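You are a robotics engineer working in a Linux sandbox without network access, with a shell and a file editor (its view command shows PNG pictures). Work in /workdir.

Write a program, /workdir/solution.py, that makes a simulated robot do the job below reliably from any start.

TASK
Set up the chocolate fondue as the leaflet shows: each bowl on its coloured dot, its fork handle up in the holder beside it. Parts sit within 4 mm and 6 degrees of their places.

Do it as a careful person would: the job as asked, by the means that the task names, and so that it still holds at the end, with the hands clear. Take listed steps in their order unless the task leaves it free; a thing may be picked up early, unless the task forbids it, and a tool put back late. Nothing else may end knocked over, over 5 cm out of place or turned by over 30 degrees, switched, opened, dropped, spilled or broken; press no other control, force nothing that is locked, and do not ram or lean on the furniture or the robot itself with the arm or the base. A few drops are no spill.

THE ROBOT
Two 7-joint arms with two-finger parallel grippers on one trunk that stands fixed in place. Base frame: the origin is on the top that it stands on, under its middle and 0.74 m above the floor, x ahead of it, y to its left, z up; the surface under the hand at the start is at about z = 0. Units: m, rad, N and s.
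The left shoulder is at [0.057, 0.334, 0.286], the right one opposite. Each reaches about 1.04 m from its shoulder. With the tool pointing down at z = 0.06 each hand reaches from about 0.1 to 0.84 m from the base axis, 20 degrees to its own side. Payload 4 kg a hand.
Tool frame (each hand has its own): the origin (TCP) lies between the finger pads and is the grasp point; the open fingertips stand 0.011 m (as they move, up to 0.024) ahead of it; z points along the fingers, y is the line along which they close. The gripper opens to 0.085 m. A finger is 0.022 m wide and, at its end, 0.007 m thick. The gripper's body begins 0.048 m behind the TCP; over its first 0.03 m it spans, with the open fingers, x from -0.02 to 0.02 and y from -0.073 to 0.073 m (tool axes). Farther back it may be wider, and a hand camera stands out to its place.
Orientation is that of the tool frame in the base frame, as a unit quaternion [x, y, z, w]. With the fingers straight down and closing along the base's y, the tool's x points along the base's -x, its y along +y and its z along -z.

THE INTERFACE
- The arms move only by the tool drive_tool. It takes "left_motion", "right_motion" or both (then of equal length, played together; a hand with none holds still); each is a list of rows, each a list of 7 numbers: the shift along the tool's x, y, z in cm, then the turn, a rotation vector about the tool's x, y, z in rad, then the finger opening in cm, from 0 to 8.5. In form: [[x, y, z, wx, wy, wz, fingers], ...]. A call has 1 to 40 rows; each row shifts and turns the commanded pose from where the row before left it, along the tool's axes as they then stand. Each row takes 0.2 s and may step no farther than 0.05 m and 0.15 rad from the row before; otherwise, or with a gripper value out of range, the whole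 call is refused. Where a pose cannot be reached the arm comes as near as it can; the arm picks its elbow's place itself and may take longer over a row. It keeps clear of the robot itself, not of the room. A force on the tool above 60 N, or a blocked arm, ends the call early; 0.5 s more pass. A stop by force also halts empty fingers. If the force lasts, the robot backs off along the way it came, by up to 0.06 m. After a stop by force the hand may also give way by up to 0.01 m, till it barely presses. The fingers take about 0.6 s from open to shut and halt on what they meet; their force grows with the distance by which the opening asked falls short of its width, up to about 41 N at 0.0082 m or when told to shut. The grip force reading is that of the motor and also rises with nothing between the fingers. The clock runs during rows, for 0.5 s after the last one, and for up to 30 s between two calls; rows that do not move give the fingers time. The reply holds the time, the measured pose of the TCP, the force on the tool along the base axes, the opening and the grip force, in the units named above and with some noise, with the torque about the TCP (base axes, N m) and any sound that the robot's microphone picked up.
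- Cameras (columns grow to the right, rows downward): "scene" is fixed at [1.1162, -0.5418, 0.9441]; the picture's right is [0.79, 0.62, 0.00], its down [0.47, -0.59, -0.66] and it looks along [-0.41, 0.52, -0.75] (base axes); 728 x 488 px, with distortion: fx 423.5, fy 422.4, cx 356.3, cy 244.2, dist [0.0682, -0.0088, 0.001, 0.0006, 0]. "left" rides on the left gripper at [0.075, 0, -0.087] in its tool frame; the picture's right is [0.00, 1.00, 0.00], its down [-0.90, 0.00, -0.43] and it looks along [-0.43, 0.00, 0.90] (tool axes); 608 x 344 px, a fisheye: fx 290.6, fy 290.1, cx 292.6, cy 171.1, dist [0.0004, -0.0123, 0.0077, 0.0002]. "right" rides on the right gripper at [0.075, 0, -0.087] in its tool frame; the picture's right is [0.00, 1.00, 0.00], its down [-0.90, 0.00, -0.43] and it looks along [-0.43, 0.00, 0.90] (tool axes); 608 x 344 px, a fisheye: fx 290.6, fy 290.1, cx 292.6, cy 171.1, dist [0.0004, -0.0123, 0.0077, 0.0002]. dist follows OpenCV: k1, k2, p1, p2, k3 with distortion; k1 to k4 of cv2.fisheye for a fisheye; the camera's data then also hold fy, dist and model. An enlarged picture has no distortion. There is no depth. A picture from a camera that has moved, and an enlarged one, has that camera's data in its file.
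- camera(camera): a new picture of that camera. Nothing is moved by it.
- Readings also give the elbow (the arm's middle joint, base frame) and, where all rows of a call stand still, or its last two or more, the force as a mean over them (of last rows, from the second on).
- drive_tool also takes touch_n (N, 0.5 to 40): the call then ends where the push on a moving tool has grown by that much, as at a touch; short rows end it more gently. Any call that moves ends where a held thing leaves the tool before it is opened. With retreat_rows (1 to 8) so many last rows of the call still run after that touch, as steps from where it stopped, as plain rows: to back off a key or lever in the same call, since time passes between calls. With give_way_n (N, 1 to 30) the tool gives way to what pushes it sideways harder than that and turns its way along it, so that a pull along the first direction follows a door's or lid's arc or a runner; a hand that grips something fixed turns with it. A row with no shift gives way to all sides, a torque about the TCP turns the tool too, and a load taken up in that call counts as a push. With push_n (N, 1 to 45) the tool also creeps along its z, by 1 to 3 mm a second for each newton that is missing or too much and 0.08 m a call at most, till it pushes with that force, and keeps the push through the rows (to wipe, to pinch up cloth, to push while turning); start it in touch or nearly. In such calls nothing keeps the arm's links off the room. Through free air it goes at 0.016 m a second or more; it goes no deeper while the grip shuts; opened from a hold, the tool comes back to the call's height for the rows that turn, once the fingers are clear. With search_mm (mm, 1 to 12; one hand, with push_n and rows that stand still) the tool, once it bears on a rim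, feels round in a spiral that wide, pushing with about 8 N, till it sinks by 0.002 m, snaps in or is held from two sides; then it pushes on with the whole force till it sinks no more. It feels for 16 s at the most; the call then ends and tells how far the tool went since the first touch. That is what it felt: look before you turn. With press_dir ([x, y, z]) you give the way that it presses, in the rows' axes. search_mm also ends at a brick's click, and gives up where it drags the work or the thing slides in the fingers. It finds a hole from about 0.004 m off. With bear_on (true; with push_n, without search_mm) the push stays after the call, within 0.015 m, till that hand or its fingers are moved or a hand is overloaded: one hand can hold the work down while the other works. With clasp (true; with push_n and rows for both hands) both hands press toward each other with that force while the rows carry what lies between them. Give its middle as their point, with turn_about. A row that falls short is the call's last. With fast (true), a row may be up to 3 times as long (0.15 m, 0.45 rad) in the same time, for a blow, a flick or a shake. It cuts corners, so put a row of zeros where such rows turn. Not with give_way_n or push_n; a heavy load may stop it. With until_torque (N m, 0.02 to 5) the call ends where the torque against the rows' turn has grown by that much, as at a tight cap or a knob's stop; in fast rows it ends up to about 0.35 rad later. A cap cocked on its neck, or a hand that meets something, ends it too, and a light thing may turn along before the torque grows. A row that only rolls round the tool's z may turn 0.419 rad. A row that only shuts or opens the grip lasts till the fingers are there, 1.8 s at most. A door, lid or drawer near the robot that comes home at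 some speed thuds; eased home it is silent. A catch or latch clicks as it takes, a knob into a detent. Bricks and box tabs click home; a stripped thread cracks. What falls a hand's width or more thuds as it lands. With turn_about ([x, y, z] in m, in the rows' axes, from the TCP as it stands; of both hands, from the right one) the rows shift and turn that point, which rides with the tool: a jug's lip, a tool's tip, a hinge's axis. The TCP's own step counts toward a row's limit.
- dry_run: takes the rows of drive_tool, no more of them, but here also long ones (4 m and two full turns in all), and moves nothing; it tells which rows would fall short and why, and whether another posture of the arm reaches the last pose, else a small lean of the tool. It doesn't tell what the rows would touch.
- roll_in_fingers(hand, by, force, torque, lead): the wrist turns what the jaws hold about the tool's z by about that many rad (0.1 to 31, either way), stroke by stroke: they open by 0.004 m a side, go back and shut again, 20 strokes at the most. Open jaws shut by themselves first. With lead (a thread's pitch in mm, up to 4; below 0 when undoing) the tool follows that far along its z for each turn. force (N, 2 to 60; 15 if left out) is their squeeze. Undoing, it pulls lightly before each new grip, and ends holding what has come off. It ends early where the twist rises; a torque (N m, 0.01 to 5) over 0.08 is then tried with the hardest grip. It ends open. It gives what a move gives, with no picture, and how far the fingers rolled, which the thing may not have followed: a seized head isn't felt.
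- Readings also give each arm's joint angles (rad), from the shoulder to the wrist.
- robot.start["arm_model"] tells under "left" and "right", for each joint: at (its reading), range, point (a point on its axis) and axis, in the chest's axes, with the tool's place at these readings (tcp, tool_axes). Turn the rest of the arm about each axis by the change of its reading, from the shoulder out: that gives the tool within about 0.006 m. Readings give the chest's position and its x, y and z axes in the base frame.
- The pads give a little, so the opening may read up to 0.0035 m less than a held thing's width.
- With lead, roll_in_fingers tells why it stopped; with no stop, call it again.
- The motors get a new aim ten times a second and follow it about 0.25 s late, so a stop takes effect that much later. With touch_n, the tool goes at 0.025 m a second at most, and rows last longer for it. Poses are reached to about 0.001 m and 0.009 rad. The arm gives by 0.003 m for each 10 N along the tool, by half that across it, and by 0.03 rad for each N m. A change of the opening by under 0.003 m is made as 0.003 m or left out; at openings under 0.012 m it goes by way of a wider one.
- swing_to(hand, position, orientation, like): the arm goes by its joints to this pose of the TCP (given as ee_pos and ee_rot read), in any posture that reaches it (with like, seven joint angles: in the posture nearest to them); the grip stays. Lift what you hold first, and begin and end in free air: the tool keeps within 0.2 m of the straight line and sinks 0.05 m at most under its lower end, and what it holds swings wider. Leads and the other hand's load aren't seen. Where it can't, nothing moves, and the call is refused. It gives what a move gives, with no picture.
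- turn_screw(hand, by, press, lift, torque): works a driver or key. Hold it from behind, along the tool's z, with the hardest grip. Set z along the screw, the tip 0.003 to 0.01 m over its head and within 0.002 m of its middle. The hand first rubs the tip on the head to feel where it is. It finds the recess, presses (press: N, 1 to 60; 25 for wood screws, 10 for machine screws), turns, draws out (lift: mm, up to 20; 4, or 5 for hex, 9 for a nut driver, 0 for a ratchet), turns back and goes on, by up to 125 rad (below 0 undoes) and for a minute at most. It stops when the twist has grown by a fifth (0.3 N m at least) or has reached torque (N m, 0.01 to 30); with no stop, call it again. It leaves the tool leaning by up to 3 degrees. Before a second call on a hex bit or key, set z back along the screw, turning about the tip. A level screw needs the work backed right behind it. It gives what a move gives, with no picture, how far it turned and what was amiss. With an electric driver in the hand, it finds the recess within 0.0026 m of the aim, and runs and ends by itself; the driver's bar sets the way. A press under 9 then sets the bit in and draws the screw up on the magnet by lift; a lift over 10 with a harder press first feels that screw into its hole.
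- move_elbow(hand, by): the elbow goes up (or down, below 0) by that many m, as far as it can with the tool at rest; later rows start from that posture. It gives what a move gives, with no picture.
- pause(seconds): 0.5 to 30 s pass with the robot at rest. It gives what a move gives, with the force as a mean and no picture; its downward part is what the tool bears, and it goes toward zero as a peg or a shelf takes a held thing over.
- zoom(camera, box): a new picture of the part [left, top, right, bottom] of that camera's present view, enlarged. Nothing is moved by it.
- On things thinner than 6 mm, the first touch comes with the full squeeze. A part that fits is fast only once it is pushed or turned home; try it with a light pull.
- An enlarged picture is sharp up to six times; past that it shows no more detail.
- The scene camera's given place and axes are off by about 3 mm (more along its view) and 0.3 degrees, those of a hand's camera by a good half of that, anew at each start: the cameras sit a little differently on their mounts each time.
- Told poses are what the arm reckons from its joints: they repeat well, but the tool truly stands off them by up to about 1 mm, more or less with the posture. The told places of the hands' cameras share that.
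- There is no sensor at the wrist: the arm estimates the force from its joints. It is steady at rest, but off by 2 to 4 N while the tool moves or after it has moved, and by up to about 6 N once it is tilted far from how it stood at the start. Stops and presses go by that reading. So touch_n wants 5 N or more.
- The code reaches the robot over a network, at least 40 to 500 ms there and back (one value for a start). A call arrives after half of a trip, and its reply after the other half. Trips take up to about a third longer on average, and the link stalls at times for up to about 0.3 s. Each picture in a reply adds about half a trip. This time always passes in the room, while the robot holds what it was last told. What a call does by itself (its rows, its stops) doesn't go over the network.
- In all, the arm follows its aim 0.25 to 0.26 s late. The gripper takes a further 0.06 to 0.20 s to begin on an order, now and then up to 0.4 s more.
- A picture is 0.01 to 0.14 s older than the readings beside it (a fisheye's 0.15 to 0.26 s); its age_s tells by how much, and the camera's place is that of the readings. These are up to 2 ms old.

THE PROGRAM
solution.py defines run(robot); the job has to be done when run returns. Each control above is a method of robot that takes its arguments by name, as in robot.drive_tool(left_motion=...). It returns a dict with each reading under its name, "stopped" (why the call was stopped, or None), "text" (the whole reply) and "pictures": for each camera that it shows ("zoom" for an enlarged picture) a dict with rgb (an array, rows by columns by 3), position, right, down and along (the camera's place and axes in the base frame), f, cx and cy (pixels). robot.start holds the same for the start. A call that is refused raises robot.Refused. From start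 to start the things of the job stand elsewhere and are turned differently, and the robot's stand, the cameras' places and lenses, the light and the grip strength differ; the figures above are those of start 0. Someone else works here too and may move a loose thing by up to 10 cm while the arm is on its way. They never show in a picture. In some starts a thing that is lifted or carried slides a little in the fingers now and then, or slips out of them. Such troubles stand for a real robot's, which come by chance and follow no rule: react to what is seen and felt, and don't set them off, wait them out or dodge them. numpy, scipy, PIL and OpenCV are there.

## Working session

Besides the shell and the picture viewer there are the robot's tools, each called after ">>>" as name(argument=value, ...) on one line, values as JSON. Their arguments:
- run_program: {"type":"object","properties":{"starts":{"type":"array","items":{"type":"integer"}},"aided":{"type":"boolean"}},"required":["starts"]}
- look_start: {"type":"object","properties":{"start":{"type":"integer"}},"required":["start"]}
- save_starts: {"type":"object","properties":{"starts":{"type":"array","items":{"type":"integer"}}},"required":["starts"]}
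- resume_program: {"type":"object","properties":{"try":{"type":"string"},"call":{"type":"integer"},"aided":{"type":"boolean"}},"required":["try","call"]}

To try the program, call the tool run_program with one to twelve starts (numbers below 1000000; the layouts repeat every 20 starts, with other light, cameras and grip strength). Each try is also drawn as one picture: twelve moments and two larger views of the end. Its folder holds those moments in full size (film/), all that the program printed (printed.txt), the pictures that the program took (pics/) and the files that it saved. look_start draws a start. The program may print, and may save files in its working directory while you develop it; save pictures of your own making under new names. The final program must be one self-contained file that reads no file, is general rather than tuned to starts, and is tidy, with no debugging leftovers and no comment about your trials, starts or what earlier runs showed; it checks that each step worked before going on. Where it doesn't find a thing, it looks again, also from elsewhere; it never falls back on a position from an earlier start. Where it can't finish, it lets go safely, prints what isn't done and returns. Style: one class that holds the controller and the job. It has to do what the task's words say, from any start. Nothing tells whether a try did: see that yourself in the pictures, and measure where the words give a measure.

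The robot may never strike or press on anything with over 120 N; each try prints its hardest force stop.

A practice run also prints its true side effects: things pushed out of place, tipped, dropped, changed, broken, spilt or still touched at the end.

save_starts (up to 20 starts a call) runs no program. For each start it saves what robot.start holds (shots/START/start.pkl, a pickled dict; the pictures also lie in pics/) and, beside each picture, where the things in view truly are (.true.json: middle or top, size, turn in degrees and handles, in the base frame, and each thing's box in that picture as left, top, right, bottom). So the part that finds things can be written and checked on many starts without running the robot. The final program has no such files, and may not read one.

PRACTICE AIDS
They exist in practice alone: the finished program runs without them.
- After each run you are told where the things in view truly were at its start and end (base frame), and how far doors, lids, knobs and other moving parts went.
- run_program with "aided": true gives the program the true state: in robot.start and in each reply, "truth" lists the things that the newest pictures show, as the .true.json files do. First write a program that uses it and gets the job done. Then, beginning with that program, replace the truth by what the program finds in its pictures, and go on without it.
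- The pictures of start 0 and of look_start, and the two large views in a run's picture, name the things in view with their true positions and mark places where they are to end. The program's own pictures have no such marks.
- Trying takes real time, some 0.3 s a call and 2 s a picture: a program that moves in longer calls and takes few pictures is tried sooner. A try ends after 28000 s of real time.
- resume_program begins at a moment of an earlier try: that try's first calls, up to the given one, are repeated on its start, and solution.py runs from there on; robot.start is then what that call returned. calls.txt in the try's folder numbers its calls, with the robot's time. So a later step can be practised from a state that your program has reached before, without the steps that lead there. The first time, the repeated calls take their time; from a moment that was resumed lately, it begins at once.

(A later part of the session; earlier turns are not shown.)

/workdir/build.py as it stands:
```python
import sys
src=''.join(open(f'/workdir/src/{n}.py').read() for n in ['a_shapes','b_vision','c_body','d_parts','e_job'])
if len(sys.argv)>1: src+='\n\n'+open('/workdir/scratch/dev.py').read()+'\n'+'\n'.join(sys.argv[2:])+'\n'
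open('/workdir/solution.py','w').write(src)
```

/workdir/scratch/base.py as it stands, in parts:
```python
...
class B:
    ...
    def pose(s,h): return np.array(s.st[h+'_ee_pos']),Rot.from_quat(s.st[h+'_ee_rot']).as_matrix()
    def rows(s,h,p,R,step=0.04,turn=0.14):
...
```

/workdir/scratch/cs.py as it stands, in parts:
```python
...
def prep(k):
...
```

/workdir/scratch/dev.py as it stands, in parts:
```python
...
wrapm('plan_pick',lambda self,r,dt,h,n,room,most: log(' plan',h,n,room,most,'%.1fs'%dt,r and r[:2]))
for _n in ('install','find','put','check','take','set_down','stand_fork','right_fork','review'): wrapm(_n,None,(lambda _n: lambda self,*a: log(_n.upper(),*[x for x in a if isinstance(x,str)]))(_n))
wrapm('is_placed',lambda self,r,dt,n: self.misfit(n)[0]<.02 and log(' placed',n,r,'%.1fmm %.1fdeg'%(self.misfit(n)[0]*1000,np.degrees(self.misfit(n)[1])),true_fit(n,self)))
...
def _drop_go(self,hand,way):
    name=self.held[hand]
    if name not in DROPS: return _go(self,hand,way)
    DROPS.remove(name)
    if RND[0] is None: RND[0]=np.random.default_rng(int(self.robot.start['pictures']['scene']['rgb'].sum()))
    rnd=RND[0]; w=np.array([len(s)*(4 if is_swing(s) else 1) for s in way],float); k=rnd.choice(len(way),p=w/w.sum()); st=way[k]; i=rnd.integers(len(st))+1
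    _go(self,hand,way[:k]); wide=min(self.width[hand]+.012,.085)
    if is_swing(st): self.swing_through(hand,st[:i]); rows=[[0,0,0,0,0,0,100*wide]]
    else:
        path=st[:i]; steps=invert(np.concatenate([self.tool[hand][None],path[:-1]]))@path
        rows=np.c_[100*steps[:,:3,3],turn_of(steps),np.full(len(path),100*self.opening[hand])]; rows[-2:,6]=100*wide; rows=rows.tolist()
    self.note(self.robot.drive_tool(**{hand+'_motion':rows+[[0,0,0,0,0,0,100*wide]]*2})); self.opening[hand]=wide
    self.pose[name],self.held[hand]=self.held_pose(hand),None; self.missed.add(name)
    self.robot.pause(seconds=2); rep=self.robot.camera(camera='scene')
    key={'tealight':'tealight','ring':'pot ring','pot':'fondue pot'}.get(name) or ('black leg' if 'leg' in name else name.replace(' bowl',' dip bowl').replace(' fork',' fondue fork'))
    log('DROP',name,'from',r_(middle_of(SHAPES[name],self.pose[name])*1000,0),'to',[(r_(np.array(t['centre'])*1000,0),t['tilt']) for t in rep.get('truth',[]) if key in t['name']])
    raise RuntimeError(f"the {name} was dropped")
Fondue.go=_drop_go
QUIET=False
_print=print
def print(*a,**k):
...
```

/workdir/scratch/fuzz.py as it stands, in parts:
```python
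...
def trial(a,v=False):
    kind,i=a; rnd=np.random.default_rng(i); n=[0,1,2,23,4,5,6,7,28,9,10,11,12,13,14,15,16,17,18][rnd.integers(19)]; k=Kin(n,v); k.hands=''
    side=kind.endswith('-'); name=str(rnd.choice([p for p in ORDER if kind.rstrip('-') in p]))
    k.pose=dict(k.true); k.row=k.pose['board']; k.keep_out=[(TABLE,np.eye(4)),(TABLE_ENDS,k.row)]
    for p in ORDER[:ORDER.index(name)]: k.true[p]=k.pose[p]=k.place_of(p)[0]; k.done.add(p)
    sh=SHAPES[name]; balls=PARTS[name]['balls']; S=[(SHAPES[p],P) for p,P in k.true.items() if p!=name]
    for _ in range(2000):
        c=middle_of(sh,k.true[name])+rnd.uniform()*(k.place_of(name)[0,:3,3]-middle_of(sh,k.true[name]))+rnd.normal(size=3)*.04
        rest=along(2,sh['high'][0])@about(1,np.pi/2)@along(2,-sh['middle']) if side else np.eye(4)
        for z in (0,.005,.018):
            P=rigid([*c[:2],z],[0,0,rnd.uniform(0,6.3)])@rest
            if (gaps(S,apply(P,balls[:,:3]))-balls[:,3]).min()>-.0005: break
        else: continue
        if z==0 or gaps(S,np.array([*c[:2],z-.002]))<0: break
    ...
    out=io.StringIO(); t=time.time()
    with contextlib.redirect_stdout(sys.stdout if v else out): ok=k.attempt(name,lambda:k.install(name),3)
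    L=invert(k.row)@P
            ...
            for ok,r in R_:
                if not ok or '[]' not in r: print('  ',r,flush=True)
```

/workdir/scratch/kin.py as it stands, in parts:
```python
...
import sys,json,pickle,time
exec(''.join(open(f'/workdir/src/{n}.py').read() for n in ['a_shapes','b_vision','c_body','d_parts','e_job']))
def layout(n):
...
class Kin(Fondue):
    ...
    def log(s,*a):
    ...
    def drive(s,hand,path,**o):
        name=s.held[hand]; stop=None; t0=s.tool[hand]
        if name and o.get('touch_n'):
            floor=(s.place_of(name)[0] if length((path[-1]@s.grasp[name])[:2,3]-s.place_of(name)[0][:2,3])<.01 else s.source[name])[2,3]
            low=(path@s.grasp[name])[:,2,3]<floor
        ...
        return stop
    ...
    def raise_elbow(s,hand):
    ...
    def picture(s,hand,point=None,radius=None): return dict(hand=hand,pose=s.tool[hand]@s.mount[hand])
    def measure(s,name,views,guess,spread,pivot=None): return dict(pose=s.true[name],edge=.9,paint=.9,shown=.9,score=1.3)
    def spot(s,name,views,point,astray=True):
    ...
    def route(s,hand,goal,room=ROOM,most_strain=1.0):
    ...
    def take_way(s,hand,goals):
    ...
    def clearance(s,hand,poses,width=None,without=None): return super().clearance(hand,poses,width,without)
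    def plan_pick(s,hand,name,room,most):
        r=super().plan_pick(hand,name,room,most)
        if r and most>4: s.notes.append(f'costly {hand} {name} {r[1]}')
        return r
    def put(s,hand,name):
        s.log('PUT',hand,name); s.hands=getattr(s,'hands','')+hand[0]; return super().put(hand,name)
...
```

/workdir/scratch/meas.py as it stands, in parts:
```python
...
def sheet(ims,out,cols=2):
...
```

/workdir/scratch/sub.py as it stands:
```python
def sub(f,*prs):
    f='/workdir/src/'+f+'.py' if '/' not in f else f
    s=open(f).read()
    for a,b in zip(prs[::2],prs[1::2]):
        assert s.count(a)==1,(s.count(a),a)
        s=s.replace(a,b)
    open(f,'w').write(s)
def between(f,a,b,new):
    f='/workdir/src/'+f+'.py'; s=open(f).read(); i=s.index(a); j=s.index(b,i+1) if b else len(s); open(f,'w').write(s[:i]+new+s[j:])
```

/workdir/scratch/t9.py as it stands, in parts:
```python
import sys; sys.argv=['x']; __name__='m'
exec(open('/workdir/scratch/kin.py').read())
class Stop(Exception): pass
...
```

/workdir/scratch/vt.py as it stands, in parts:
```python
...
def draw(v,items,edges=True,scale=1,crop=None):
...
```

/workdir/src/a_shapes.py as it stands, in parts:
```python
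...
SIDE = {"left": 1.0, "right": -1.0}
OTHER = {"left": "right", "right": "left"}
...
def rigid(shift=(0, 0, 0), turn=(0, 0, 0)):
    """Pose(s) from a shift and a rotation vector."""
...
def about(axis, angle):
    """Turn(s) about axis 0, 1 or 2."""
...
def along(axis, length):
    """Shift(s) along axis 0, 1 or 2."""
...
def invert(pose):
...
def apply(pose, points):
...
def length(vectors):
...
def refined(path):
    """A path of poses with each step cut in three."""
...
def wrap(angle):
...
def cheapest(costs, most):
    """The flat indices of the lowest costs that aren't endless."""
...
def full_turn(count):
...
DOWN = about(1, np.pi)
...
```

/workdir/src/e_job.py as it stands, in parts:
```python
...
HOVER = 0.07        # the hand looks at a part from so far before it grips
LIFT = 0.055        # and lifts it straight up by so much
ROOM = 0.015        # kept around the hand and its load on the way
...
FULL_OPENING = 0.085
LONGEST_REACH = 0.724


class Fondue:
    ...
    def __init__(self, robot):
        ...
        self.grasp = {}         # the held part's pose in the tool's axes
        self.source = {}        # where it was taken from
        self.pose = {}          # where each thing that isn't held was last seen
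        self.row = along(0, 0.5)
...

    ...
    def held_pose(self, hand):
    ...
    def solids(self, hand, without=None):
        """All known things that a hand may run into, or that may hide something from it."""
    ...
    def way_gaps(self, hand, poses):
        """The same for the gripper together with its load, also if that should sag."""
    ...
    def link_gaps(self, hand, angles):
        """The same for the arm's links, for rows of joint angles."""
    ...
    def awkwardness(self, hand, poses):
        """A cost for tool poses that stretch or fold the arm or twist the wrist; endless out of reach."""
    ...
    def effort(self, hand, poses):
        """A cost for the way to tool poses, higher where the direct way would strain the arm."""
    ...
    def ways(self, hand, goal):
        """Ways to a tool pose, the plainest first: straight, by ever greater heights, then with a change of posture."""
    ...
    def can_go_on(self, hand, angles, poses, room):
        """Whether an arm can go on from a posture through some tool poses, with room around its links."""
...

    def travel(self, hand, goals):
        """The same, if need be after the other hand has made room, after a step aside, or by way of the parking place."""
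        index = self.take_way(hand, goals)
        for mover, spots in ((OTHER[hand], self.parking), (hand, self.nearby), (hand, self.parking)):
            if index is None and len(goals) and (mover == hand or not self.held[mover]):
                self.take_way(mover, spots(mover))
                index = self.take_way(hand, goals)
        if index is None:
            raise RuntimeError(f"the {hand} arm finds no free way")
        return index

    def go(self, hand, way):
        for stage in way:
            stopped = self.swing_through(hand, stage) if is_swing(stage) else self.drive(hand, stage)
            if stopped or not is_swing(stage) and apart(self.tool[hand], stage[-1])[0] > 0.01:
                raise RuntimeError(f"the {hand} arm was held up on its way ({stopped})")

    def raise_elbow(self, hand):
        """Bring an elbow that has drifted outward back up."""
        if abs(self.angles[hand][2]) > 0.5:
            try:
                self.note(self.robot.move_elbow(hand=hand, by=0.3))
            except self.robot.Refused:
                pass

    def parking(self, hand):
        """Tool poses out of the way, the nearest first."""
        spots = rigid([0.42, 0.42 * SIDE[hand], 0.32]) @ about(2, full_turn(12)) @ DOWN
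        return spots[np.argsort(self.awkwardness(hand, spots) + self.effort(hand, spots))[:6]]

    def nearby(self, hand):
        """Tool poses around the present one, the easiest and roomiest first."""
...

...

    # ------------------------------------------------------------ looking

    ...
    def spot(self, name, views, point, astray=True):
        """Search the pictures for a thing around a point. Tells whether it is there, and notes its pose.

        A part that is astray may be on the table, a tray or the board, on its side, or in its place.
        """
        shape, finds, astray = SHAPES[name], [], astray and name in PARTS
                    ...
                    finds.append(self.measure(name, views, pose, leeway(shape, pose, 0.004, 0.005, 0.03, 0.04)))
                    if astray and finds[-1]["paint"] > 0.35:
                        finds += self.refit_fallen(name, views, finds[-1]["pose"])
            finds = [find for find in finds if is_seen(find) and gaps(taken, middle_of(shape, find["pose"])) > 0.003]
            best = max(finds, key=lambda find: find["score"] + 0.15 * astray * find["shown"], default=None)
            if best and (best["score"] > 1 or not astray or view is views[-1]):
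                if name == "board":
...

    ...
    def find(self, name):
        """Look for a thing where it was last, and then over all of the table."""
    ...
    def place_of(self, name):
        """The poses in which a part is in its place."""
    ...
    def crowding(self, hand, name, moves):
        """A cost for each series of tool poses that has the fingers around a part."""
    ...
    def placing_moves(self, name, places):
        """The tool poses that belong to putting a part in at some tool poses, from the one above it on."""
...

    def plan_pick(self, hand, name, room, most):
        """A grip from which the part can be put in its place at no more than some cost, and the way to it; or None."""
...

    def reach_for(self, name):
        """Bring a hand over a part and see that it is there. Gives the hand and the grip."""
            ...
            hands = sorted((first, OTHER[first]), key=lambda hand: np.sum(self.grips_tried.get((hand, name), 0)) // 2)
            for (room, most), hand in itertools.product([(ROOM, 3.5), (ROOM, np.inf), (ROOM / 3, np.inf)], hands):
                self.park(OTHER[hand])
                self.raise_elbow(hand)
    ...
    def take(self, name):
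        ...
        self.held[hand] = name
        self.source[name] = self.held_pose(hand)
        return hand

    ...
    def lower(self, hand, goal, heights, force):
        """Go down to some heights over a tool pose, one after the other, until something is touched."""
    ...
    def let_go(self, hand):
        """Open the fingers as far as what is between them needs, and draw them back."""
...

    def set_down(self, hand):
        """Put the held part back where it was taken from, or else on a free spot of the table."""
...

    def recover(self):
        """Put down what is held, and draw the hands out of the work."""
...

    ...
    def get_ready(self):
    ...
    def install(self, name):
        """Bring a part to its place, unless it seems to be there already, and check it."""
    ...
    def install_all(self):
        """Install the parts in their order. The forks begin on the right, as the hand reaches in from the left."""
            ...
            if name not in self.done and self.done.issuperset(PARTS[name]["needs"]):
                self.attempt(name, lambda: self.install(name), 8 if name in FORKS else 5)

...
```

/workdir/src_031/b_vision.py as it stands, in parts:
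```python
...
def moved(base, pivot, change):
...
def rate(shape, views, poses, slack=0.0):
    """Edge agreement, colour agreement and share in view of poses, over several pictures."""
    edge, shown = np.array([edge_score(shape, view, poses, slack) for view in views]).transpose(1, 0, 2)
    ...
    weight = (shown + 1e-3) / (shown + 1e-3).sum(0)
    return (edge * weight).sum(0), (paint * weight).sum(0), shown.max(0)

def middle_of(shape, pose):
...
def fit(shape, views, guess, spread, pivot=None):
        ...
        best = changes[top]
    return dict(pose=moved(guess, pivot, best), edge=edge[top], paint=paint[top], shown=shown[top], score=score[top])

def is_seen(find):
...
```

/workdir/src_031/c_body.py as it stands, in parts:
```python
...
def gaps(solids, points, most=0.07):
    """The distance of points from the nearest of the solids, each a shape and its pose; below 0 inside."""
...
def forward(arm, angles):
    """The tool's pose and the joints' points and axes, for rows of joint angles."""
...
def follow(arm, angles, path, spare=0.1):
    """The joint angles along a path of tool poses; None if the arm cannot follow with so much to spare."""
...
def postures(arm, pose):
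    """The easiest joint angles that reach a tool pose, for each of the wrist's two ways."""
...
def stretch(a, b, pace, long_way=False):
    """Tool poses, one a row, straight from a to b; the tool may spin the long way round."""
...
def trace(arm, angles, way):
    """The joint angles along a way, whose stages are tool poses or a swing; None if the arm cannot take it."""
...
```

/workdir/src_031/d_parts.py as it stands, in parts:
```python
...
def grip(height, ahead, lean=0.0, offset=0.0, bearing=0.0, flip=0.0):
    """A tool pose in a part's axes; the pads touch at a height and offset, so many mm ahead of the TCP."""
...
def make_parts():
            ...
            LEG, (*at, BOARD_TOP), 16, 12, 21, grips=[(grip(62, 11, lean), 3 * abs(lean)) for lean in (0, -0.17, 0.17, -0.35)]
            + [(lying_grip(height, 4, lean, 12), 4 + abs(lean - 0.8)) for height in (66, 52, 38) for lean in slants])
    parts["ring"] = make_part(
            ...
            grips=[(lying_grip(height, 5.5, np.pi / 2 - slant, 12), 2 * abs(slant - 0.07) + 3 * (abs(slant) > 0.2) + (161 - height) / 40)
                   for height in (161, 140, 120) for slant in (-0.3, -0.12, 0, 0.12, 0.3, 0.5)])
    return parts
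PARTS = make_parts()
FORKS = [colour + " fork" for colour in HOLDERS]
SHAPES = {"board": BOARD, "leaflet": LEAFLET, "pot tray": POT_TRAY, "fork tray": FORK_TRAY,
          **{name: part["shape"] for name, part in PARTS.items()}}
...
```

```bash
cd /workdir && sed -n 60,221p src/c_body.py
```

```text
def tube_balls(tubes):
    """Balls that line the outside of tubes."""
    balls = []
    for x, y, _, outer, low, high in tubes:
        r = min(outer, (high - low) / 2, 8 * MM)
        for z in np.linspace(low + r, high - r, int(np.ceil((high - low - 2 * r) / max(1.5 * r, 6 * MM))) + 1):
            points = circle(outer - r, z, int(4 * (outer - r) / r) + 1, x, y)
            balls.append(np.c_[points, np.full(len(points), r)])
    return np.vstack(balls)


def gaps(solids, points, most=0.07):
    """The distance of points from the nearest of the solids, each a shape and its pose; below 0 inside."""
    flat = points.reshape(-1, 3)
    least = np.full(len(flat), most)
    for solid, pose in solids:
        local = apply(invert(pose), flat)
        near = np.flatnonzero(((local > solid["low"] - most) & (local < solid["high"] + most)).all(1))
        local = local[near]
        beyond = [abs(local - box[:3]) - box[3:] for box in solid["boxes"]]
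        for x, y, inner, outer, low, high in solid["tubes"]:
            r = np.hypot(local[:, 0] - x, local[:, 1] - y)
            beyond.append(np.stack([np.maximum(r - outer, inner - r) if inner else r - outer,
                                    np.maximum(local[:, 2] - high, low - local[:, 2])], 1))
        for out in beyond:
            least[near] = np.minimum(least[near], length(np.maximum(out, 0)) + np.minimum(out.max(1), 0))
    return least.reshape(points.shape[:-1])


def make_arm(model, chest):
    """An arm's joints in the base frame, each as a twist, from the robot's own model."""
    points, axes = apply(chest, np.array(model["point"])), np.array(model["axis"]) @ chest[:3, :3].T
    axes /= length(axes)[:, None]
    twists = np.zeros((7, 4, 4))
    twists[:, :3, :3] = np.cross(np.eye(3), axes[:, None])
    twists[:, :3, 3] = np.cross(points, axes)
    return dict(at=np.array(model["at"]), limits=np.array(model["range"]), points=points, axes=axes, twists=twists,
                tool=chest @ axes_pose(model["tcp"], model["tool_axes"]))


def forward(arm, angles):
    """The tool's pose and the joints' points and axes, for rows of joint angles."""
    turns = (angles - arm["at"])[..., None, None]
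    steps = np.eye(4) + np.sin(turns) * arm["twists"] + (1 - np.cos(turns)) * (arm["twists"] @ arm["twists"])
    for joint in range(1, 7):
        steps[:, joint] = steps[:, joint - 1] @ steps[:, joint]
    points = np.einsum("njab,jb->nja", steps[..., :3, :3], arm["points"]) + steps[..., :3, 3]
    return steps[:, 6] @ arm["tool"], points, np.einsum("njab,jb->nja", steps[..., :3, :3], arm["axes"])


def least_change(slopes, miss):
    """The smallest step of the joints toward closing a miss."""
    square = slopes.transpose(0, 2, 1) @ slopes + 1e-5 * np.eye(miss.shape[1])
    step = (slopes @ np.linalg.solve(square, miss[..., None]))[..., 0]
    return step * 0.5 / np.maximum(length(step), 0.5)[:, None]


def approach(arm, angles, pose):
    """One step of rows of joint angles toward a tool pose, and how far off they were."""
    tool, points, axes = forward(arm, angles)
    slopes = np.concatenate([np.cross(axes, tool[:, None, :3, 3] - points), 0.3 * axes], 2)
    miss = np.c_[pose[..., :3, 3] - tool[:, :3, 3], 0.3 * turn_of(pose @ invert(tool))]
    return angles + least_change(slopes, miss), length(miss)


def follow(arm, angles, path, spare=0.1):
    """The joint angles along a path of tool poses; None if the arm cannot follow with so much to spare."""
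    angles, trail = np.array([angles], float), []
    least = min(slack(arm, angles)[0] - 0.02, spare)
    for pose in path:
        for _ in range(3):
            angles, miss = approach(arm, angles, pose)
        if miss[0] > 2 * MM or slack(arm, angles)[0] < least:
            return None
        trail.append(angles[0])
    return np.array(trail)


def postures(arm, pose):
    """The easiest joint angles that reach a tool pose, for each of the wrist's two ways."""
    angles = np.array([[0, 0.8, elbow, 1.5, twist, bend, roll] for elbow in (-0.5, 0.5) for twist in (-1.3, 0, 1.3)
                       for bend in (-1.3, 1.3) for roll in (-1.8, 0, 1.8)])
    for _ in range(18):
        angles, miss = approach(arm, wrap(angles), pose)
    angles = angles[(miss < MM) & (slack(arm, angles) > 0.1) & (angles[:, 1] > 0) & (strain(angles) < 1)]
    angles = angles[np.argsort(strain(angles))]
    return angles[np.sort(np.unique(angles[:, 5] > 0, return_index=True)[1])]


def strain(angles):
    """Over 1 where the elbow has dropped far to a side, or the wrist is near an end of its travel."""
    return (abs(angles[..., [2, 4, 5, 6]]) / [1.15, 2.3, 1.85, 2.75]).max(-1)


def slack(arm, angles):
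    """How far joint angles are from the nearest limit; a straight elbow counts as one."""
    room = np.minimum(angles - arm["limits"][:, 0], arm["limits"][:, 1] - angles).min(1)
    return np.minimum(room, angles[:, 3] - 0.2)


def links(arm, angles):
    """The arm's corners from its foot to the gripper, and points along it from the middle of the upper arm on."""
    tool, points, _ = forward(arm, angles)
    points[:, 0, 2], points[:, 6] = 0, tool[:, :3, 3] - 0.18 * tool[:, :3, 2]
    corners, shares = points[:, [0, 1, 2, 3, 5, 6]], np.linspace(0, 1, 7)[:, None, None, None]
    return corners, np.concatenate(corners[:, 2:-1] * (1 - shares) + corners[:, 3:] * shares, 1)


def drawn_back(poses):
    """Where a tool goes after letting go: back along its fingers if it is level, else up."""
    level = poses[..., 2:3, 2:3] > -0.5
    return np.where(level, poses @ along(2, -0.03), along(2, 0.045) @ poses)


def eased(size):
    """The shares of a way, so many rows long, that are done after each row, with a gentle start and end."""
    rows = np.arange(int(np.ceil(size + 1.8)) if size > 0.3 else 1)
    steps = np.minimum(0.3 + 0.5 * np.minimum(rows, rows[::-1]), 1)
    return np.cumsum(steps) / steps.sum()


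def stretch(a, b, pace, long_way=False):
    """Tool poses, one a row, straight from a to b; the tool may spin the long way round."""
    leans = [lean_of(pose[:3, 2]) for pose in (a, b)]
    first, last = (turn_of(rigid(turn=-lean) @ pose @ DOWN)[2] for lean, pose in zip(leans, (a, b)))
    spin = wrap(last - first)
    spin -= 2 * np.pi * np.sign(spin) * long_way
    shift = b[:3, 3] - a[:3, 3]
    shares = eased(max(length(shift) / pace, (abs(spin) + length(leans[1] - leans[0])) / min(0.14, 5 * pace)))[:, None]
    leaned = rigid(a[:3, 3] + shares * shift, leans[0] + shares * (leans[1] - leans[0]))
    return leaned @ about(2, first + shares[:, 0] * spin) @ DOWN


def swing(arm, angles, posture):
    """Joint angles in a few steps to a posture. Shoulder and elbow keep the TCP near a straight line meanwhile."""
    steps = np.linspace(angles, posture, int(abs(posture - angles).max() / 0.6) + 2)
    line = np.linspace(*forward(arm, steps[[0, -1]])[0][:, :3, 3], len(steps))
    for _ in range(8):
        tool, points, axes = forward(arm, steps)
        slopes = np.cross(axes, tool[:, None, :3, 3] - points) * np.array([1, 1, 0, 1, 0, 0, 0])[:, None]
        steps += least_change(slopes, line - tool[:, :3, 3])
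        steps[1:-1, 3] = np.clip(steps[1:-1, 3], 0.4, 2.3)
    return steps[1:]


def is_swing(stage):
    return stage.ndim == 2


def trace(arm, angles, way):
    """The joint angles along a way, whose stages are tool poses or a swing; None if the arm cannot take it."""
    trail = angles[None]
    for stage in way:
        if is_swing(stage):
            more = np.concatenate(np.linspace(np.vstack([trail[-1:], stage[:-1]]), stage, 8, axis=1)[:, 1:])
        else:
            more = follow(arm, trail[-1], stage)
        if more is None:
            return None
        trail = np.vstack([trail, more])
    return trail
```

```bash
cd /workdir/scratch && cat > t1.py <<'E'
from cs import *
ims=[]
for k in ('032_start19:472','032_start0:160'):
    j,V,name=prep(k); sh=SHAPES[name]; pt=middle_of(sh,j.pose[name])*[1,1,0]+[0,0,.02]
    j.spot(name,V,pt); P=j.pose[name]; print(pt,middle_of(sh,P),[np.round(rate(sh,[v],P[None]),2).ravel() for v in V])
    ims+=[draw(v,[(sh,P)],False) for v in V]
sheet(ims,'a.png',2)
E
OMP_NUM_THREADS=1 python3 t1.py
```

```text
[0.67287728 0.40746543 0.02      ] [0.78977575 0.62277154 0.04806204] [array([0.75, 0.86, 0.99]), array([0., 0., 0.])]
[ 0.55318704 -0.01307054  0.02      ] [0.59467719 0.19675468 0.06856357] [array([0.77, 0.85, 0.62]), array([0., 0., 0.])]
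```

View /workdir/scratch/a.png

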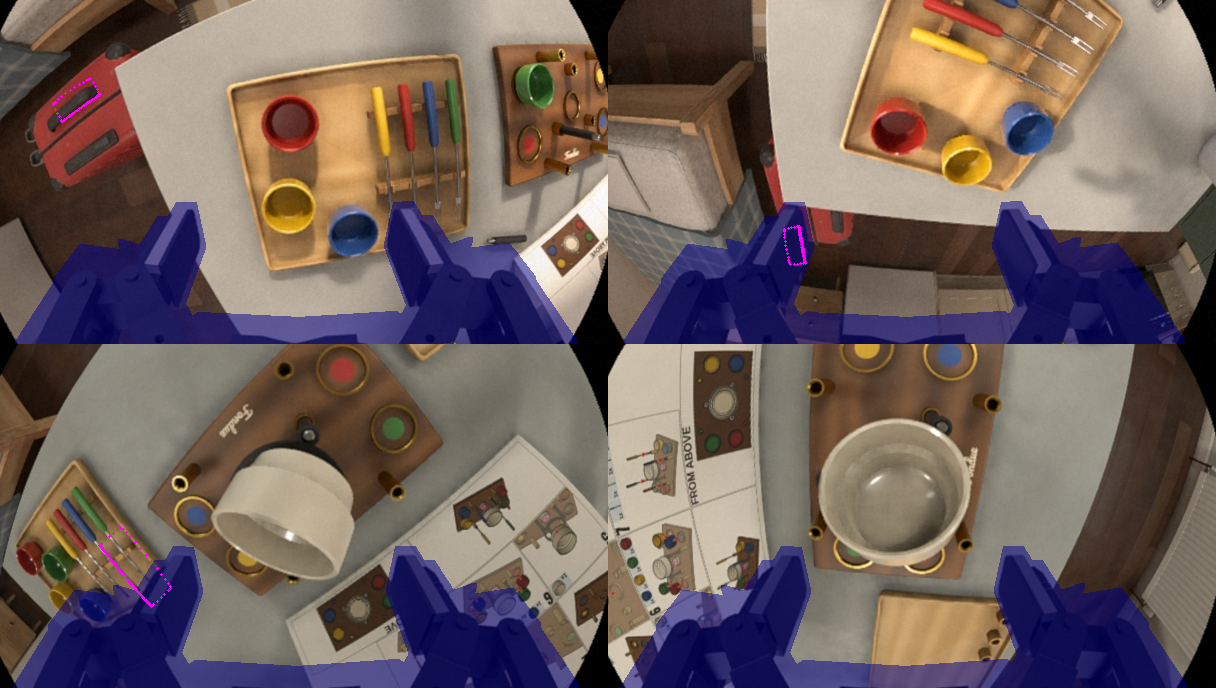

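```bash
cd /workdir/scratch && grep -n "rate(" ../src/*.py | grep -v "def \|calib\|enume" | cut -c1-140; cat > ed.py <<'E'
from sub import *
sub('b_vision','''"""Edge agreement, colour agreement and share in view of poses, over several pictures."""''','''"""Edge agreement and colour agreement of poses over several pictures, and the share in view in each."""''',
'(paint * weight).sum(0), shown.max(0)','(paint * weight).sum(0), shown.T',
'''    return dict(pose=moved(guess, pivot, best), edge=edge[top], paint=paint[top], shown=shown[top], score=score[top])''',
'''    return dict(pose=moved(guess, pivot, best), edge=edge[top], paint=paint[top], score=score[top],
                shown=shown[top].max(), sides=(shown[top] > 0.25).sum())''')
sub('e_job','''            finds = [find for find in finds if is_seen(find) and gaps(taken, middle_of(shape, find["pose"])) > 0.003]
''','''            finds = [find for find in finds if is_seen(find) and gaps(taken, middle_of(shape, find["pose"])) > 0.003
                     and (not astray or find["sides"] > 1 or find["pose"][2, 2] > 0.995)]
''','if astray and finds[-1]["paint"] > 0.35:','if astray and finds[-1]["paint"] > 0.35 and finds[-1]["sides"] > 1:',
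'''        A part that is astray may be on the table, a tray or the board, on its side, or in its place.
''','''        A part that is astray may be on the table, a tray or the board, or in its place. Unless it stands
        upright, it must be seen from two sides.
''',
'''        self.source = {}        # where it was taken from
''','','''        self.source[name] = self.held_pose(hand)
''','')
between('e_job','    def travel(self','    def go(self','''    def travel(self, hand, goals):
        """The same, if need be after the other hand has made room, after a step aside, or by way of the parking place."""
        index, other = self.take_way(hand, goals), OTHER[hand]
        for mover, far in ((other, True), (other, False), (other, True), (hand, False), (hand, True)):
            if index is None and len(goals) and (mover == hand or not self.held[other] and not self.is_parked(other)):
                if far:
                    self.take_way(mover, self.parking(mover))
                else:
                    self.step_aside(mover)
                index = self.take_way(hand, goals)
        if index is None:
            raise RuntimeError(f"the {hand} arm finds no free way")
        return index

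    def step_aside(self, hand):
        """Make the short move that gains the most room for an arm."""
        best, least = None, np.inf
        for shift in self.random.normal(size=(60, 3)) * 0.05:
            path = stretch(self.tool[hand], rigid(shift) @ self.tool[hand], 0.008)
            trail = follow(self.arm[hand], self.angles[hand], path)
            if trail is not None:
                gap = np.minimum(self.way_gaps(hand, path), self.link_gaps(hand, trail))
                cost = self.awkwardness(hand, path[-1]) - 30 * gap[-1]
                if cost < least and gap.min() > min(gap[0], ROOM) - 0.002:
                    best, least = path, cost
        if best is not None:
            self.drive(hand, best, touch_n=12)

''')
between('e_job','    def nearby(self','    # ------------------------------------------------------------ looking','''    def is_parked(self, hand):
        return length(self.tool[hand][:3, 3] - PARKING * [1, SIDE[hand], 1]) < 0.03

    def park(self, hand):
        if not self.is_parked(hand):
            self.travel(hand, self.parking(hand))
            self.raise_elbow(hand)

''')
sub('e_job','rigid([0.42, 0.42 * SIDE[hand], 0.32])','rigid(PARKING * [1, SIDE[hand], 1])','LONGEST_REACH = 0.724\n','LONGEST_REACH = 0.724\nPARKING = np.array([0.42, 0.42, 0.32])\n')
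between('e_job','    def plan_pick(self','    def reach_for(self','''    def placing_costs(self, hand, name, styles):
        """The moves that put a part in its place and their costs, by the part's turn and the grip's style."""
        moves = self.placing_moves(name, self.place_of(name)[:, None] @ PARTS[name]["grips"])
        cost = np.full(moves.shape[:2], np.inf)
        cost[:, styles] = self.crowding(hand, name, moves[:, styles])
        return moves, cost

    def picking_costs(self, hand, name, pose):
        """The same for taking a part from a pose."""
        part = PARTS[name]
        picks = pose @ part["turns"][:, None] @ part["grips"]
        moves = np.stack([picks @ along(2, -HOVER), picks @ along(2, -0.02), picks, along(2, LIFT) @ picks], -3)
        askew = abs(picks[..., 2, 1])
        cost = np.where((askew < 0.55) & (picks[..., 2, 2] < -0.55), part["costs"] + 15 * askew, np.inf)
        usable = np.isfinite(cost)
        cost[usable] += self.crowding(hand, name, moves[usable])
        usable = np.isfinite(cost)
        cost[usable] += np.where(self.clearance(hand, moves[usable, 0], FULL_OPENING) > 0.004, 0, np.inf)
        return moves, cost

    def plan_pick(self, hand, name, room, most):
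        """A grip on a part and the way to it, or None.

        The part can be put in its place from that grip at no more than the given cost, if one is given.
        """
        moves, cost = self.picking_costs(hand, name, self.pose[name])
        cost += self.effort(hand, moves[..., 0, :, :]) + 2 * self.grips_tried.get((hand, name), 0)
        if most:
            places, place_cost = self.placing_costs(hand, name, np.isfinite(cost).any(0))
            place_cost[place_cost > most] = np.inf
            cost += place_cost.min(0)
        for turn, style in zip(*np.unravel_index(cheapest(cost, 12), cost.shape)):
            if not most or any(self.can_go_on(hand, angles, end, room)
                               for end in places[cheapest(place_cost[:, style], 8), style]
                               for angles in postures(self.arm[hand], end[0])):
                way = self.route(hand, moves[turn, style], room, 1.0 if room == ROOM else np.inf)
                if way:
                    return turn, style, way
        return None

''')
sub('e_job','''            for (room, most), hand in itertools.product([(ROOM, 3.5), (ROOM, np.inf), (ROOM / 3, np.inf)], hands):
''','''            demands = (ROOM, 3.5), (ROOM, np.inf), (ROOM / 3, np.inf), (ROOM / 3, None)
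            for (room, most), hand in itertools.product(demands, hands):
''')
between('e_job','    def set_down(self','    def recover(self','''    def stopovers(self, hand):
        """Tool poses that set the held part on a free spot of the table: upright if the grip allows, else on its side."""
        name = self.held[hand]
        grasp, balls = self.grasp[name], PARTS[name]["balls"]
        upright = wrap(np.pi - np.arctan2(grasp[0, 2], grasp[2, 2]))
        lean = upright if abs(upright) < 0.95 and name not in FORKS else upright - np.sign(upright) * np.pi / 2
        tool = DOWN @ about(1, lean)
        centres = apply(tool @ grasp, balls[:, :3])
        tool = rigid([*-centres[:, :2].mean(0), (balls[:, 3] - centres[:, 2]).max()]) @ tool
        spots = np.array([[x, y, 0] for x in np.linspace(-0.22, 0.14, 7) for y in np.linspace(-0.39, 0.39, 14)])
        tools = (self.row @ rigid(spots)[:, None] @ about(2, full_turn(8)) @ tool).reshape(-1, 4, 4)
        centres = apply(tools @ grasp, balls[:, :3])
        gap = (gaps(self.keep_out[1:] + self.solids(hand), centres) - balls[:, 3]).min(-1)
        free = (gap > 0.02) & (apply(invert(self.row), centres)[..., 0].max(-1) < 0.17)
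        tools, gap = tools[free], gap[free]
        cost = self.crowding(hand, name, np.stack([along(2, LIFT) @ tools, tools], 1)) + self.effort(hand, tools) - 20 * gap
        return tools[cheapest(cost, 30)]

    def set_down(self, hand):
        """Put the held part on the table, so that it can be taken anew with a better grip."""
        name = self.held[hand]
        self.take_way(OTHER[hand], self.parking(OTHER[hand]))
        goals, every = self.stopovers(hand), np.ones(len(PARTS[name]["grips"]), bool)
        placing = self.placing_costs(hand, name, every)[1].min(0)
        cost = [(self.picking_costs(hand, name, goal @ self.grasp[name])[1] + placing).min() for goal in goals]
        goals = goals[cheapest(np.minimum(cost, 30) + 0.05 * np.arange(len(goals)), 8)]
        moves = np.stack([along(2, LIFT) @ goals, goals], 1)
        self.lower(hand, goals[self.travel(hand, moves)], [0.004, -0.006], 6)
        self.let_go(hand)
        self.missed.add(name)

''')
sub('d_parts','for height in (66, 52, 38) for lean in slants','for height in (66, 52, 38, 20) for lean in slants',
'for height in (161, 140, 120) for slant in (-0.3, -0.12, 0, 0.12, 0.3, 0.5)','for height in (161, 140, 120) for slant in (-0.7, -0.3, -0.12, 0, 0.12, 0.3, 0.5, 0.85)')
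sub('/workdir/scratch/kin.py','''floor=(s.place_of(name)[0] if length((path[-1]@s.grasp[name])[:2,3]-s.place_of(name)[0][:2,3])<.01 else s.source[name])[2,3]''',
'''E=path[-1]@s.grasp[name]; B=PARTS[name]['balls']; floor=s.place_of(name)[0][2,3] if length(E[:2,3]-s.place_of(name)[0][:2,3])<.01 else E[2,3]-(apply(E,B[:,:3])[:,2]-B[:,3]).min()''',
"shown=.9,score=1.3","shown=.9,score=1.3,sides=2","if r and most>4:","if r and (not most or most>4):",
"    def put(s,hand,name):","    def set_down(s,hand):\n        s.hands+='_'; s.log('SETDOWN'); return super().set_down(hand)\n    def put(s,hand,name):")
sub('/workdir/scratch/fuzz.py',"k.install(name),3)","k.install(name),5)","if not ok or '[]' not in r:","if not ok or r.count('_')>1:")
E
python3 ed.py; time OMP_NUM_THREADS=1 timeout 570 python3 fuzz.py leg- 0 30
```

```text
../src/b_vision.py:222:        edge, paint, _ = rate(shape, views, moved(guess, pivot, changes), 0.6 * reach)
../src/b_vision.py:225:        edge, paint, shown = rate(shape, views, moved(guess, pivot, changes))
../src/b_vision.py:260:    edge, paint, _ = rate(shape, [view], poses)
leg- 29 / 30
   24 L7 leg 1 at [  -7. -193.    6.] dir -156 False  cpu 12s ['there is no room to grip the leg 1']
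real	1m17.871s
user	2m26.768s
sys	0m2.708s
```

```bash
cd /workdir/scratch && time OMP_NUM_THREADS=1 timeout 570 python3 fuzz.py fork-,bowl- 0 24
```

```text
fork- 18 / 24
   2 L15 green fork at [-58. -28.  24.] dir 41 False  cpu 21s ['there is no room to grip the green fork']
   12 L11 green fork at [-17. -39.  24.] dir 151 False  cpu 23s ['there is no room to grip the green fork']
   16 L10 blue fork at [-9. 61. 24.] dir 22 False  cpu 23s ['there is no room to grip the blue fork']
   17 L14 yellow fork at [-129.   53.    6.] dir 85 False  cpu 22s ['there is no room to grip the yellow fork']
   19 L11 green fork at [-94.  78.  24.] dir 67 False  cpu 17s ['there is no room to grip the green fork']
   20 L16 green fork at [-63. -23.  24.] dir -68 False  cpu 20s ['there is no room to grip the green fork']
bowl- 21 / 24
   0 L16 yellow bowl at [ 64. 365.  33.] dir -142 False  cpu 2s ['there is no room to grip the yellow bowl']
   11 L2 green bowl at [43. 35. 46.] dir 127 False  cpu 3s ['there is no room to grip the green bowl']
   20 L16 red bowl at [  2. -67.  46.] dir 25 False  cpu 3s ['there is no room to grip the red bowl']
real	2m24.054s
user	4m37.394s
sys	0m6.177s
```

```bash
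cd /workdir/scratch && python3 - <<'E'
s=open('dev.py').read()
s=s.replace("i=rnd.integers(len(st))+1\n","i=rnd.integers(len(st))+1\n    if LATE and name not in FORKS: k=len(way)-1; st=way[k]; i=rnd.integers(int(len(st)*.55),len(st))+1\n")
s=s.replace("rows[-2:,6]=100*wide; rows=rows.tolist()","rows[-2:,6]=100*wide\n        if LATE and 'leg' in name and len(rows)>4: a=rnd.uniform(0,6.3); rows[-5:-3,3:6]=[.09*np.cos(a),.09*np.sin(a),0]\n        rows=rows.tolist()")
s=s.replace("QUIET=False\n","QUIET=False; LATE=False\n").replace("'stand_fork','right_fork','review')","'stand_fork','right_fork','review','step_aside')")
open('dev.py','w').write(s)
E
cd .. && OMP_NUM_THREADS=1 timeout 560 python3 scratch/kin.py 2>&1 | sed 's/top \[[^]]*\]//; s/board \[[^]]*\]//' | cut -c1-170; python3 build.py dev "QUIET=LATE=True; ONLY=['tea','leg','red bowl','blue bowl']; DROPS[:]=['tealight','leg 1','leg 2','leg 3','red bowl','blue bowl']"
```

```text
23  llrrrllllll-128l-128l-105l-120 sw 3 sim 720s cpu 23s  ['The fondue is set up.'] []
28  llrrrllllll-127l-127l-104l-119 sw 6 sim 751s cpu 23s  ['The fondue is set up.'] []
0  rrrrrrlllll-94l-79l-79l-94 sw 6 sim 734s cpu 22s  ['The fondue is set up.'] []
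1  rrrrrrlllll-98l-90l-83l-120 sw 6 sim 732s cpu 23s  ['The fondue is set up.'] []
2  rrrrrrlllll-100l-100l-92l-122 sw 3 sim 685s cpu 24s  ['The fondue is set up.'] []
4  rrrrrrlllll-103l-88l-73l-95 sw 6 sim 720s cpu 25s  ['The fondue is set up.'] []
5  rrrrrrlllll-102l-94l-79l-124 sw 6 sim 718s cpu 29s  ['The fondue is set up.'] ['strained left green fork None']
6  rrrrrrlllll-102l-94l-87l-109 sw 9 sim 744s cpu 30s  ['The fondue is set up.'] ['strained left green fork None']
7  rrrrrrlllll-96l-96l-88l-110 sw 2 sim 702s cpu 26s  ['The fondue is set up.'] ['tight left None None']
9  rrrrrrlllll-88l-88l-88l-103 sw 3 sim 699s cpu 23s  ['The fondue is set up.'] []
10  rrrrrrlllll-99l-91l-84l-106 sw 6 sim 710s cpu 30s  ['The fondue is set up.'] ['strained left green fork None']
11  rrrrrrlllll-91l-84l-54l-84 sw 9 sim 759s cpu 24s  ['The fondue is set up.'] []
12  rrrrrrlllll-98l-90l-75l-120 sw 6 sim 739s cpu 27s  ['The fondue is set up.'] []
13  rrrrrrlllll-90l-90l-83l-105 sw 2 sim 698s cpu 24s  ['The fondue is set up.'] []
14  rrrrrrlllll-105l-98l-120l-112 sw 6 sim 709s cpu 28s  ['The fondue is set up.'] []
15  rrrrrrlllll-90l-90l-83l-105 sw 4 sim 721s cpu 23s  ['The fondue is set up.'] []
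16  rrrrrrlllll-97l-89l-74l-119 sw 6 sim 721s cpu 27s  ['The fondue is set up.'] ['strained left green fork None']
17  rrrrrrlllll-99l-91l-69l-121 sw 6 sim 726s cpu 26s  ['The fondue is set up.'] []
18  rrrrrrlllll-83l-83l-53l-105 sw 6 sim 737s cpu 40s  ['looking it over: the left arm finds no free way', 'looking it over: the left arm finds no free way', 'The fondue 
19  rrrrrrlllll-90l-98l-83l-106 sw 3 sim 690s cpu 25s  ['The fondue is set up.'] []
```

```bash
cd /workdir/scratch && cat > t2.py <<'E'
from kin import *
k=Kin(18); k.get_ready(); k.install_all(); h='left'
print(np.round(k.tool[h],2),np.round(k.angles[h],2),np.round(k.tool['right'][:3,3],2))
def why():
  for g in k.parking(h)[:3]:
    r=''
    for way in k.ways(h,g):
        tr=trace(k.arm[h],k.angles[h],way)
        if tr is None: r+=' -'; continue
        P=refined(forward(k.arm[h],tr)[0]); G=k.way_gaps(h,P); r+=' %s(l%d g%d@%d/%d g0 %d)'%('S'*(len(way)>1),1000*k.link_gaps(h,tr).min(),1000*G.min(),G.argmin(),len(G),1000*G[0])
    print(r)
why()
k.take_way('right',k.parking('right')); why()
k.step_aside(h); print(np.round(k.tool[h][:3,3],2),np.round(k.angles[h],2)); why()
E
OMP_NUM_THREADS=1 python3 t2.py
```

```text
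[[ 0.06 -0.87 -0.49  0.53]
 [ 0.1   0.5  -0.86  0.11]
 [ 0.99  0.    0.12  0.17]
 [ 0.    0.    0.    1.  ]] [-0.17  1.41 -0.24  1.    2.13 -1.94 -0.76] [0.41 0.06 0.29]
 - - - - - - - - - - - - S(l7 g-4@24/133 g0 25)
 - - - - - - - - - - - - S(l7 g-4@24/133 g0 25)
 - - - - - - - - - - - - S(l8 g-4@24/133 g0 25)
 - - - - - - - - - - - - S(l7 g-4@24/133 g0 25)
 - - - - - - - - - - - - S(l7 g-4@24/133 g0 25)
 - - - - - - - - - - - - S(l8 g-4@24/133 g0 25)
[0.51 0.13 0.23] [-0.22  1.23 -0.24  1.2   2.14 -1.94 -0.73]
 - - - - - - - - - - - - S(l1 g-16@24/133 g0 25)
 - - - - - - - - - - - - S(l1 g-16@24/133 g0 25)
 - - - - - - - - - - - - S(l1 g-15@24/133 g0 25)
```

```bash
cd /workdir/scratch && cat > ed.py <<'E'
from sub import *
between('e_job','    def travel(self','    def go(self','''    def travel(self, hand, goals):
        """The same, if need be after the other hand has made room, after a step aside, or by way of the parking place."""
        index, other = self.take_way(hand, goals), OTHER[hand]
        for remedy in (lambda: self.withdraw(other), lambda: self.step_aside(hand, goals), lambda: self.withdraw(hand)):
            if index is None and len(goals):
                remedy()
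                index = self.take_way(hand, goals)
        if index is None:
            raise RuntimeError(f"the {hand} arm finds no free way")
        return index

    def withdraw(self, hand):
        """Take a hand to its parking place, if there is a way."""
        if not self.is_parked(hand) and self.take_way(hand, self.parking(hand)) is None:
            self.step_aside(hand, self.parking(hand))
            self.take_way(hand, self.parking(hand))

    def step_aside(self, hand, goals):
        """Make a short move to where an arm has more room; if possible, one after which there is a way to a goal."""
        now, steps = (self.tool[hand], self.angles[hand]), []
        for shift in self.random.normal(size=(90, 3)) * self.random.uniform(0.03, 0.1, (90, 1)):
            path = stretch(now[0], rigid(shift) @ now[0], 0.012)
            trail = follow(self.arm[hand], now[1], path)
            if trail is not None:
                gap = np.minimum(self.way_gaps(hand, path), self.link_gaps(hand, trail))
                if gap.min() > min(gap[0], ROOM) - 0.002:
                    steps.append((self.awkwardness(hand, path[-1]) - 30 * gap[-1], path, trail[-1]))
        steps.sort(key=lambda step: step[0])
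        for rank, (_, path, angles) in enumerate(steps[:12] + steps[:1]):
            self.tool[hand], self.angles[hand] = path[-1], angles
            leads_on = rank == len(steps[:12]) or any(self.route(hand, goal, ROOM, np.inf) for goal in goals[:3])
            self.tool[hand], self.angles[hand] = now
            if leads_on:
                self.drive(hand, path, touch_n=12)
                return

''')
sub('e_job','''        self.take_way(OTHER[hand], self.parking(OTHER[hand]))
        goals, every''','''        self.withdraw(OTHER[hand])
        goals, every''')
E
python3 ed.py; cd ..; OMP_NUM_THREADS=1 python3 scratch/kin.py 18 | sed 's/top \[[^]]*\]//'
```

```text
18 board [ 0.58 -0.01] rrrrrrlllll-83l-83l-53l-105 sw 6 sim 742s cpu 30s  ['The fondue is set up.'] ['noway left None 6', 'noway left None 6', 'strained left None None']
```

```bash
cd /workdir/scratch && cat > ed.py <<'E'
from sub import *
sub('e_job','''        index, other = self.take_way(hand, goals), OTHER[hand]
        for remedy in (lambda: self.withdraw(other), lambda: self.step_aside(hand, goals), lambda: self.withdraw(hand)):
''','''        index, other = self.take_way(hand, goals), OTHER[hand]
        remedies = [lambda: self.withdraw(other), lambda: self.step_aside(hand, goals), lambda: self.withdraw(hand)]
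        for remedy in remedies[1:] if self.held[other] else remedies:
''')
between('e_job','    def step_aside(self','    def go(self','''    def step_aside(self, hand, goals):
        """Make a short move to where an arm has more room; if possible, one after which there is a way to a goal."""
        start, steps = self.tool[hand], []
        for shift in self.random.normal(size=(90, 3)) * self.random.uniform(0.03, 0.1, (90, 1)):
            path = stretch(start, rigid(shift) @ start, 0.012)
            trail = follow(self.arm[hand], self.angles[hand], path)
            if trail is not None:
                gap = np.minimum(self.way_gaps(hand, path), self.link_gaps(hand, trail))
                if gap.min() > min(gap[0], ROOM) - 0.002:
                    steps.append((self.awkwardness(hand, path[-1]) - 30 * gap[-1], path, trail[-1]))
        steps = sorted(steps, key=lambda step: step[0])[:12]
        helpful = (path for _, path, angles in steps if self.has_way_from(hand, path[-1], angles, goals[:3]))
        if steps:
            self.drive(hand, next(helpful, steps[0][1]), touch_n=12)

    def has_way_from(self, hand, pose, angles, goals):
        """Whether an arm would find a way to one of some goals if it stood otherwise."""
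        now = self.tool[hand], self.angles[hand]
        self.tool[hand], self.angles[hand] = pose, angles
        found = any(self.route(hand, goal, ROOM, np.inf) for goal in goals)
        self.tool[hand], self.angles[hand] = now
        return found

''')
sub('e_job','8 if name in FORKS else 5','10 if name in FORKS else 7')
E
python3 ed.py; cd ..; OMP_NUM_THREADS=1 python3 scratch/kin.py 18 | sed 's/top \[[^]]*\]//'; python3 build.py dev "QUIET=LATE=True; ONLY=['tea','leg','red bowl','blue bowl']; DROPS[:]=['tealight','leg 1','leg 2','leg 3','red bowl','blue bowl']"
```

```text
18 board [ 0.58 -0.01] rrrrrrlllll-83l-83l-53l-105 sw 6 sim 742s cpu 30s  ['The fondue is set up.'] ['noway left None 6', 'noway left None 6', 'strained left None None']
```

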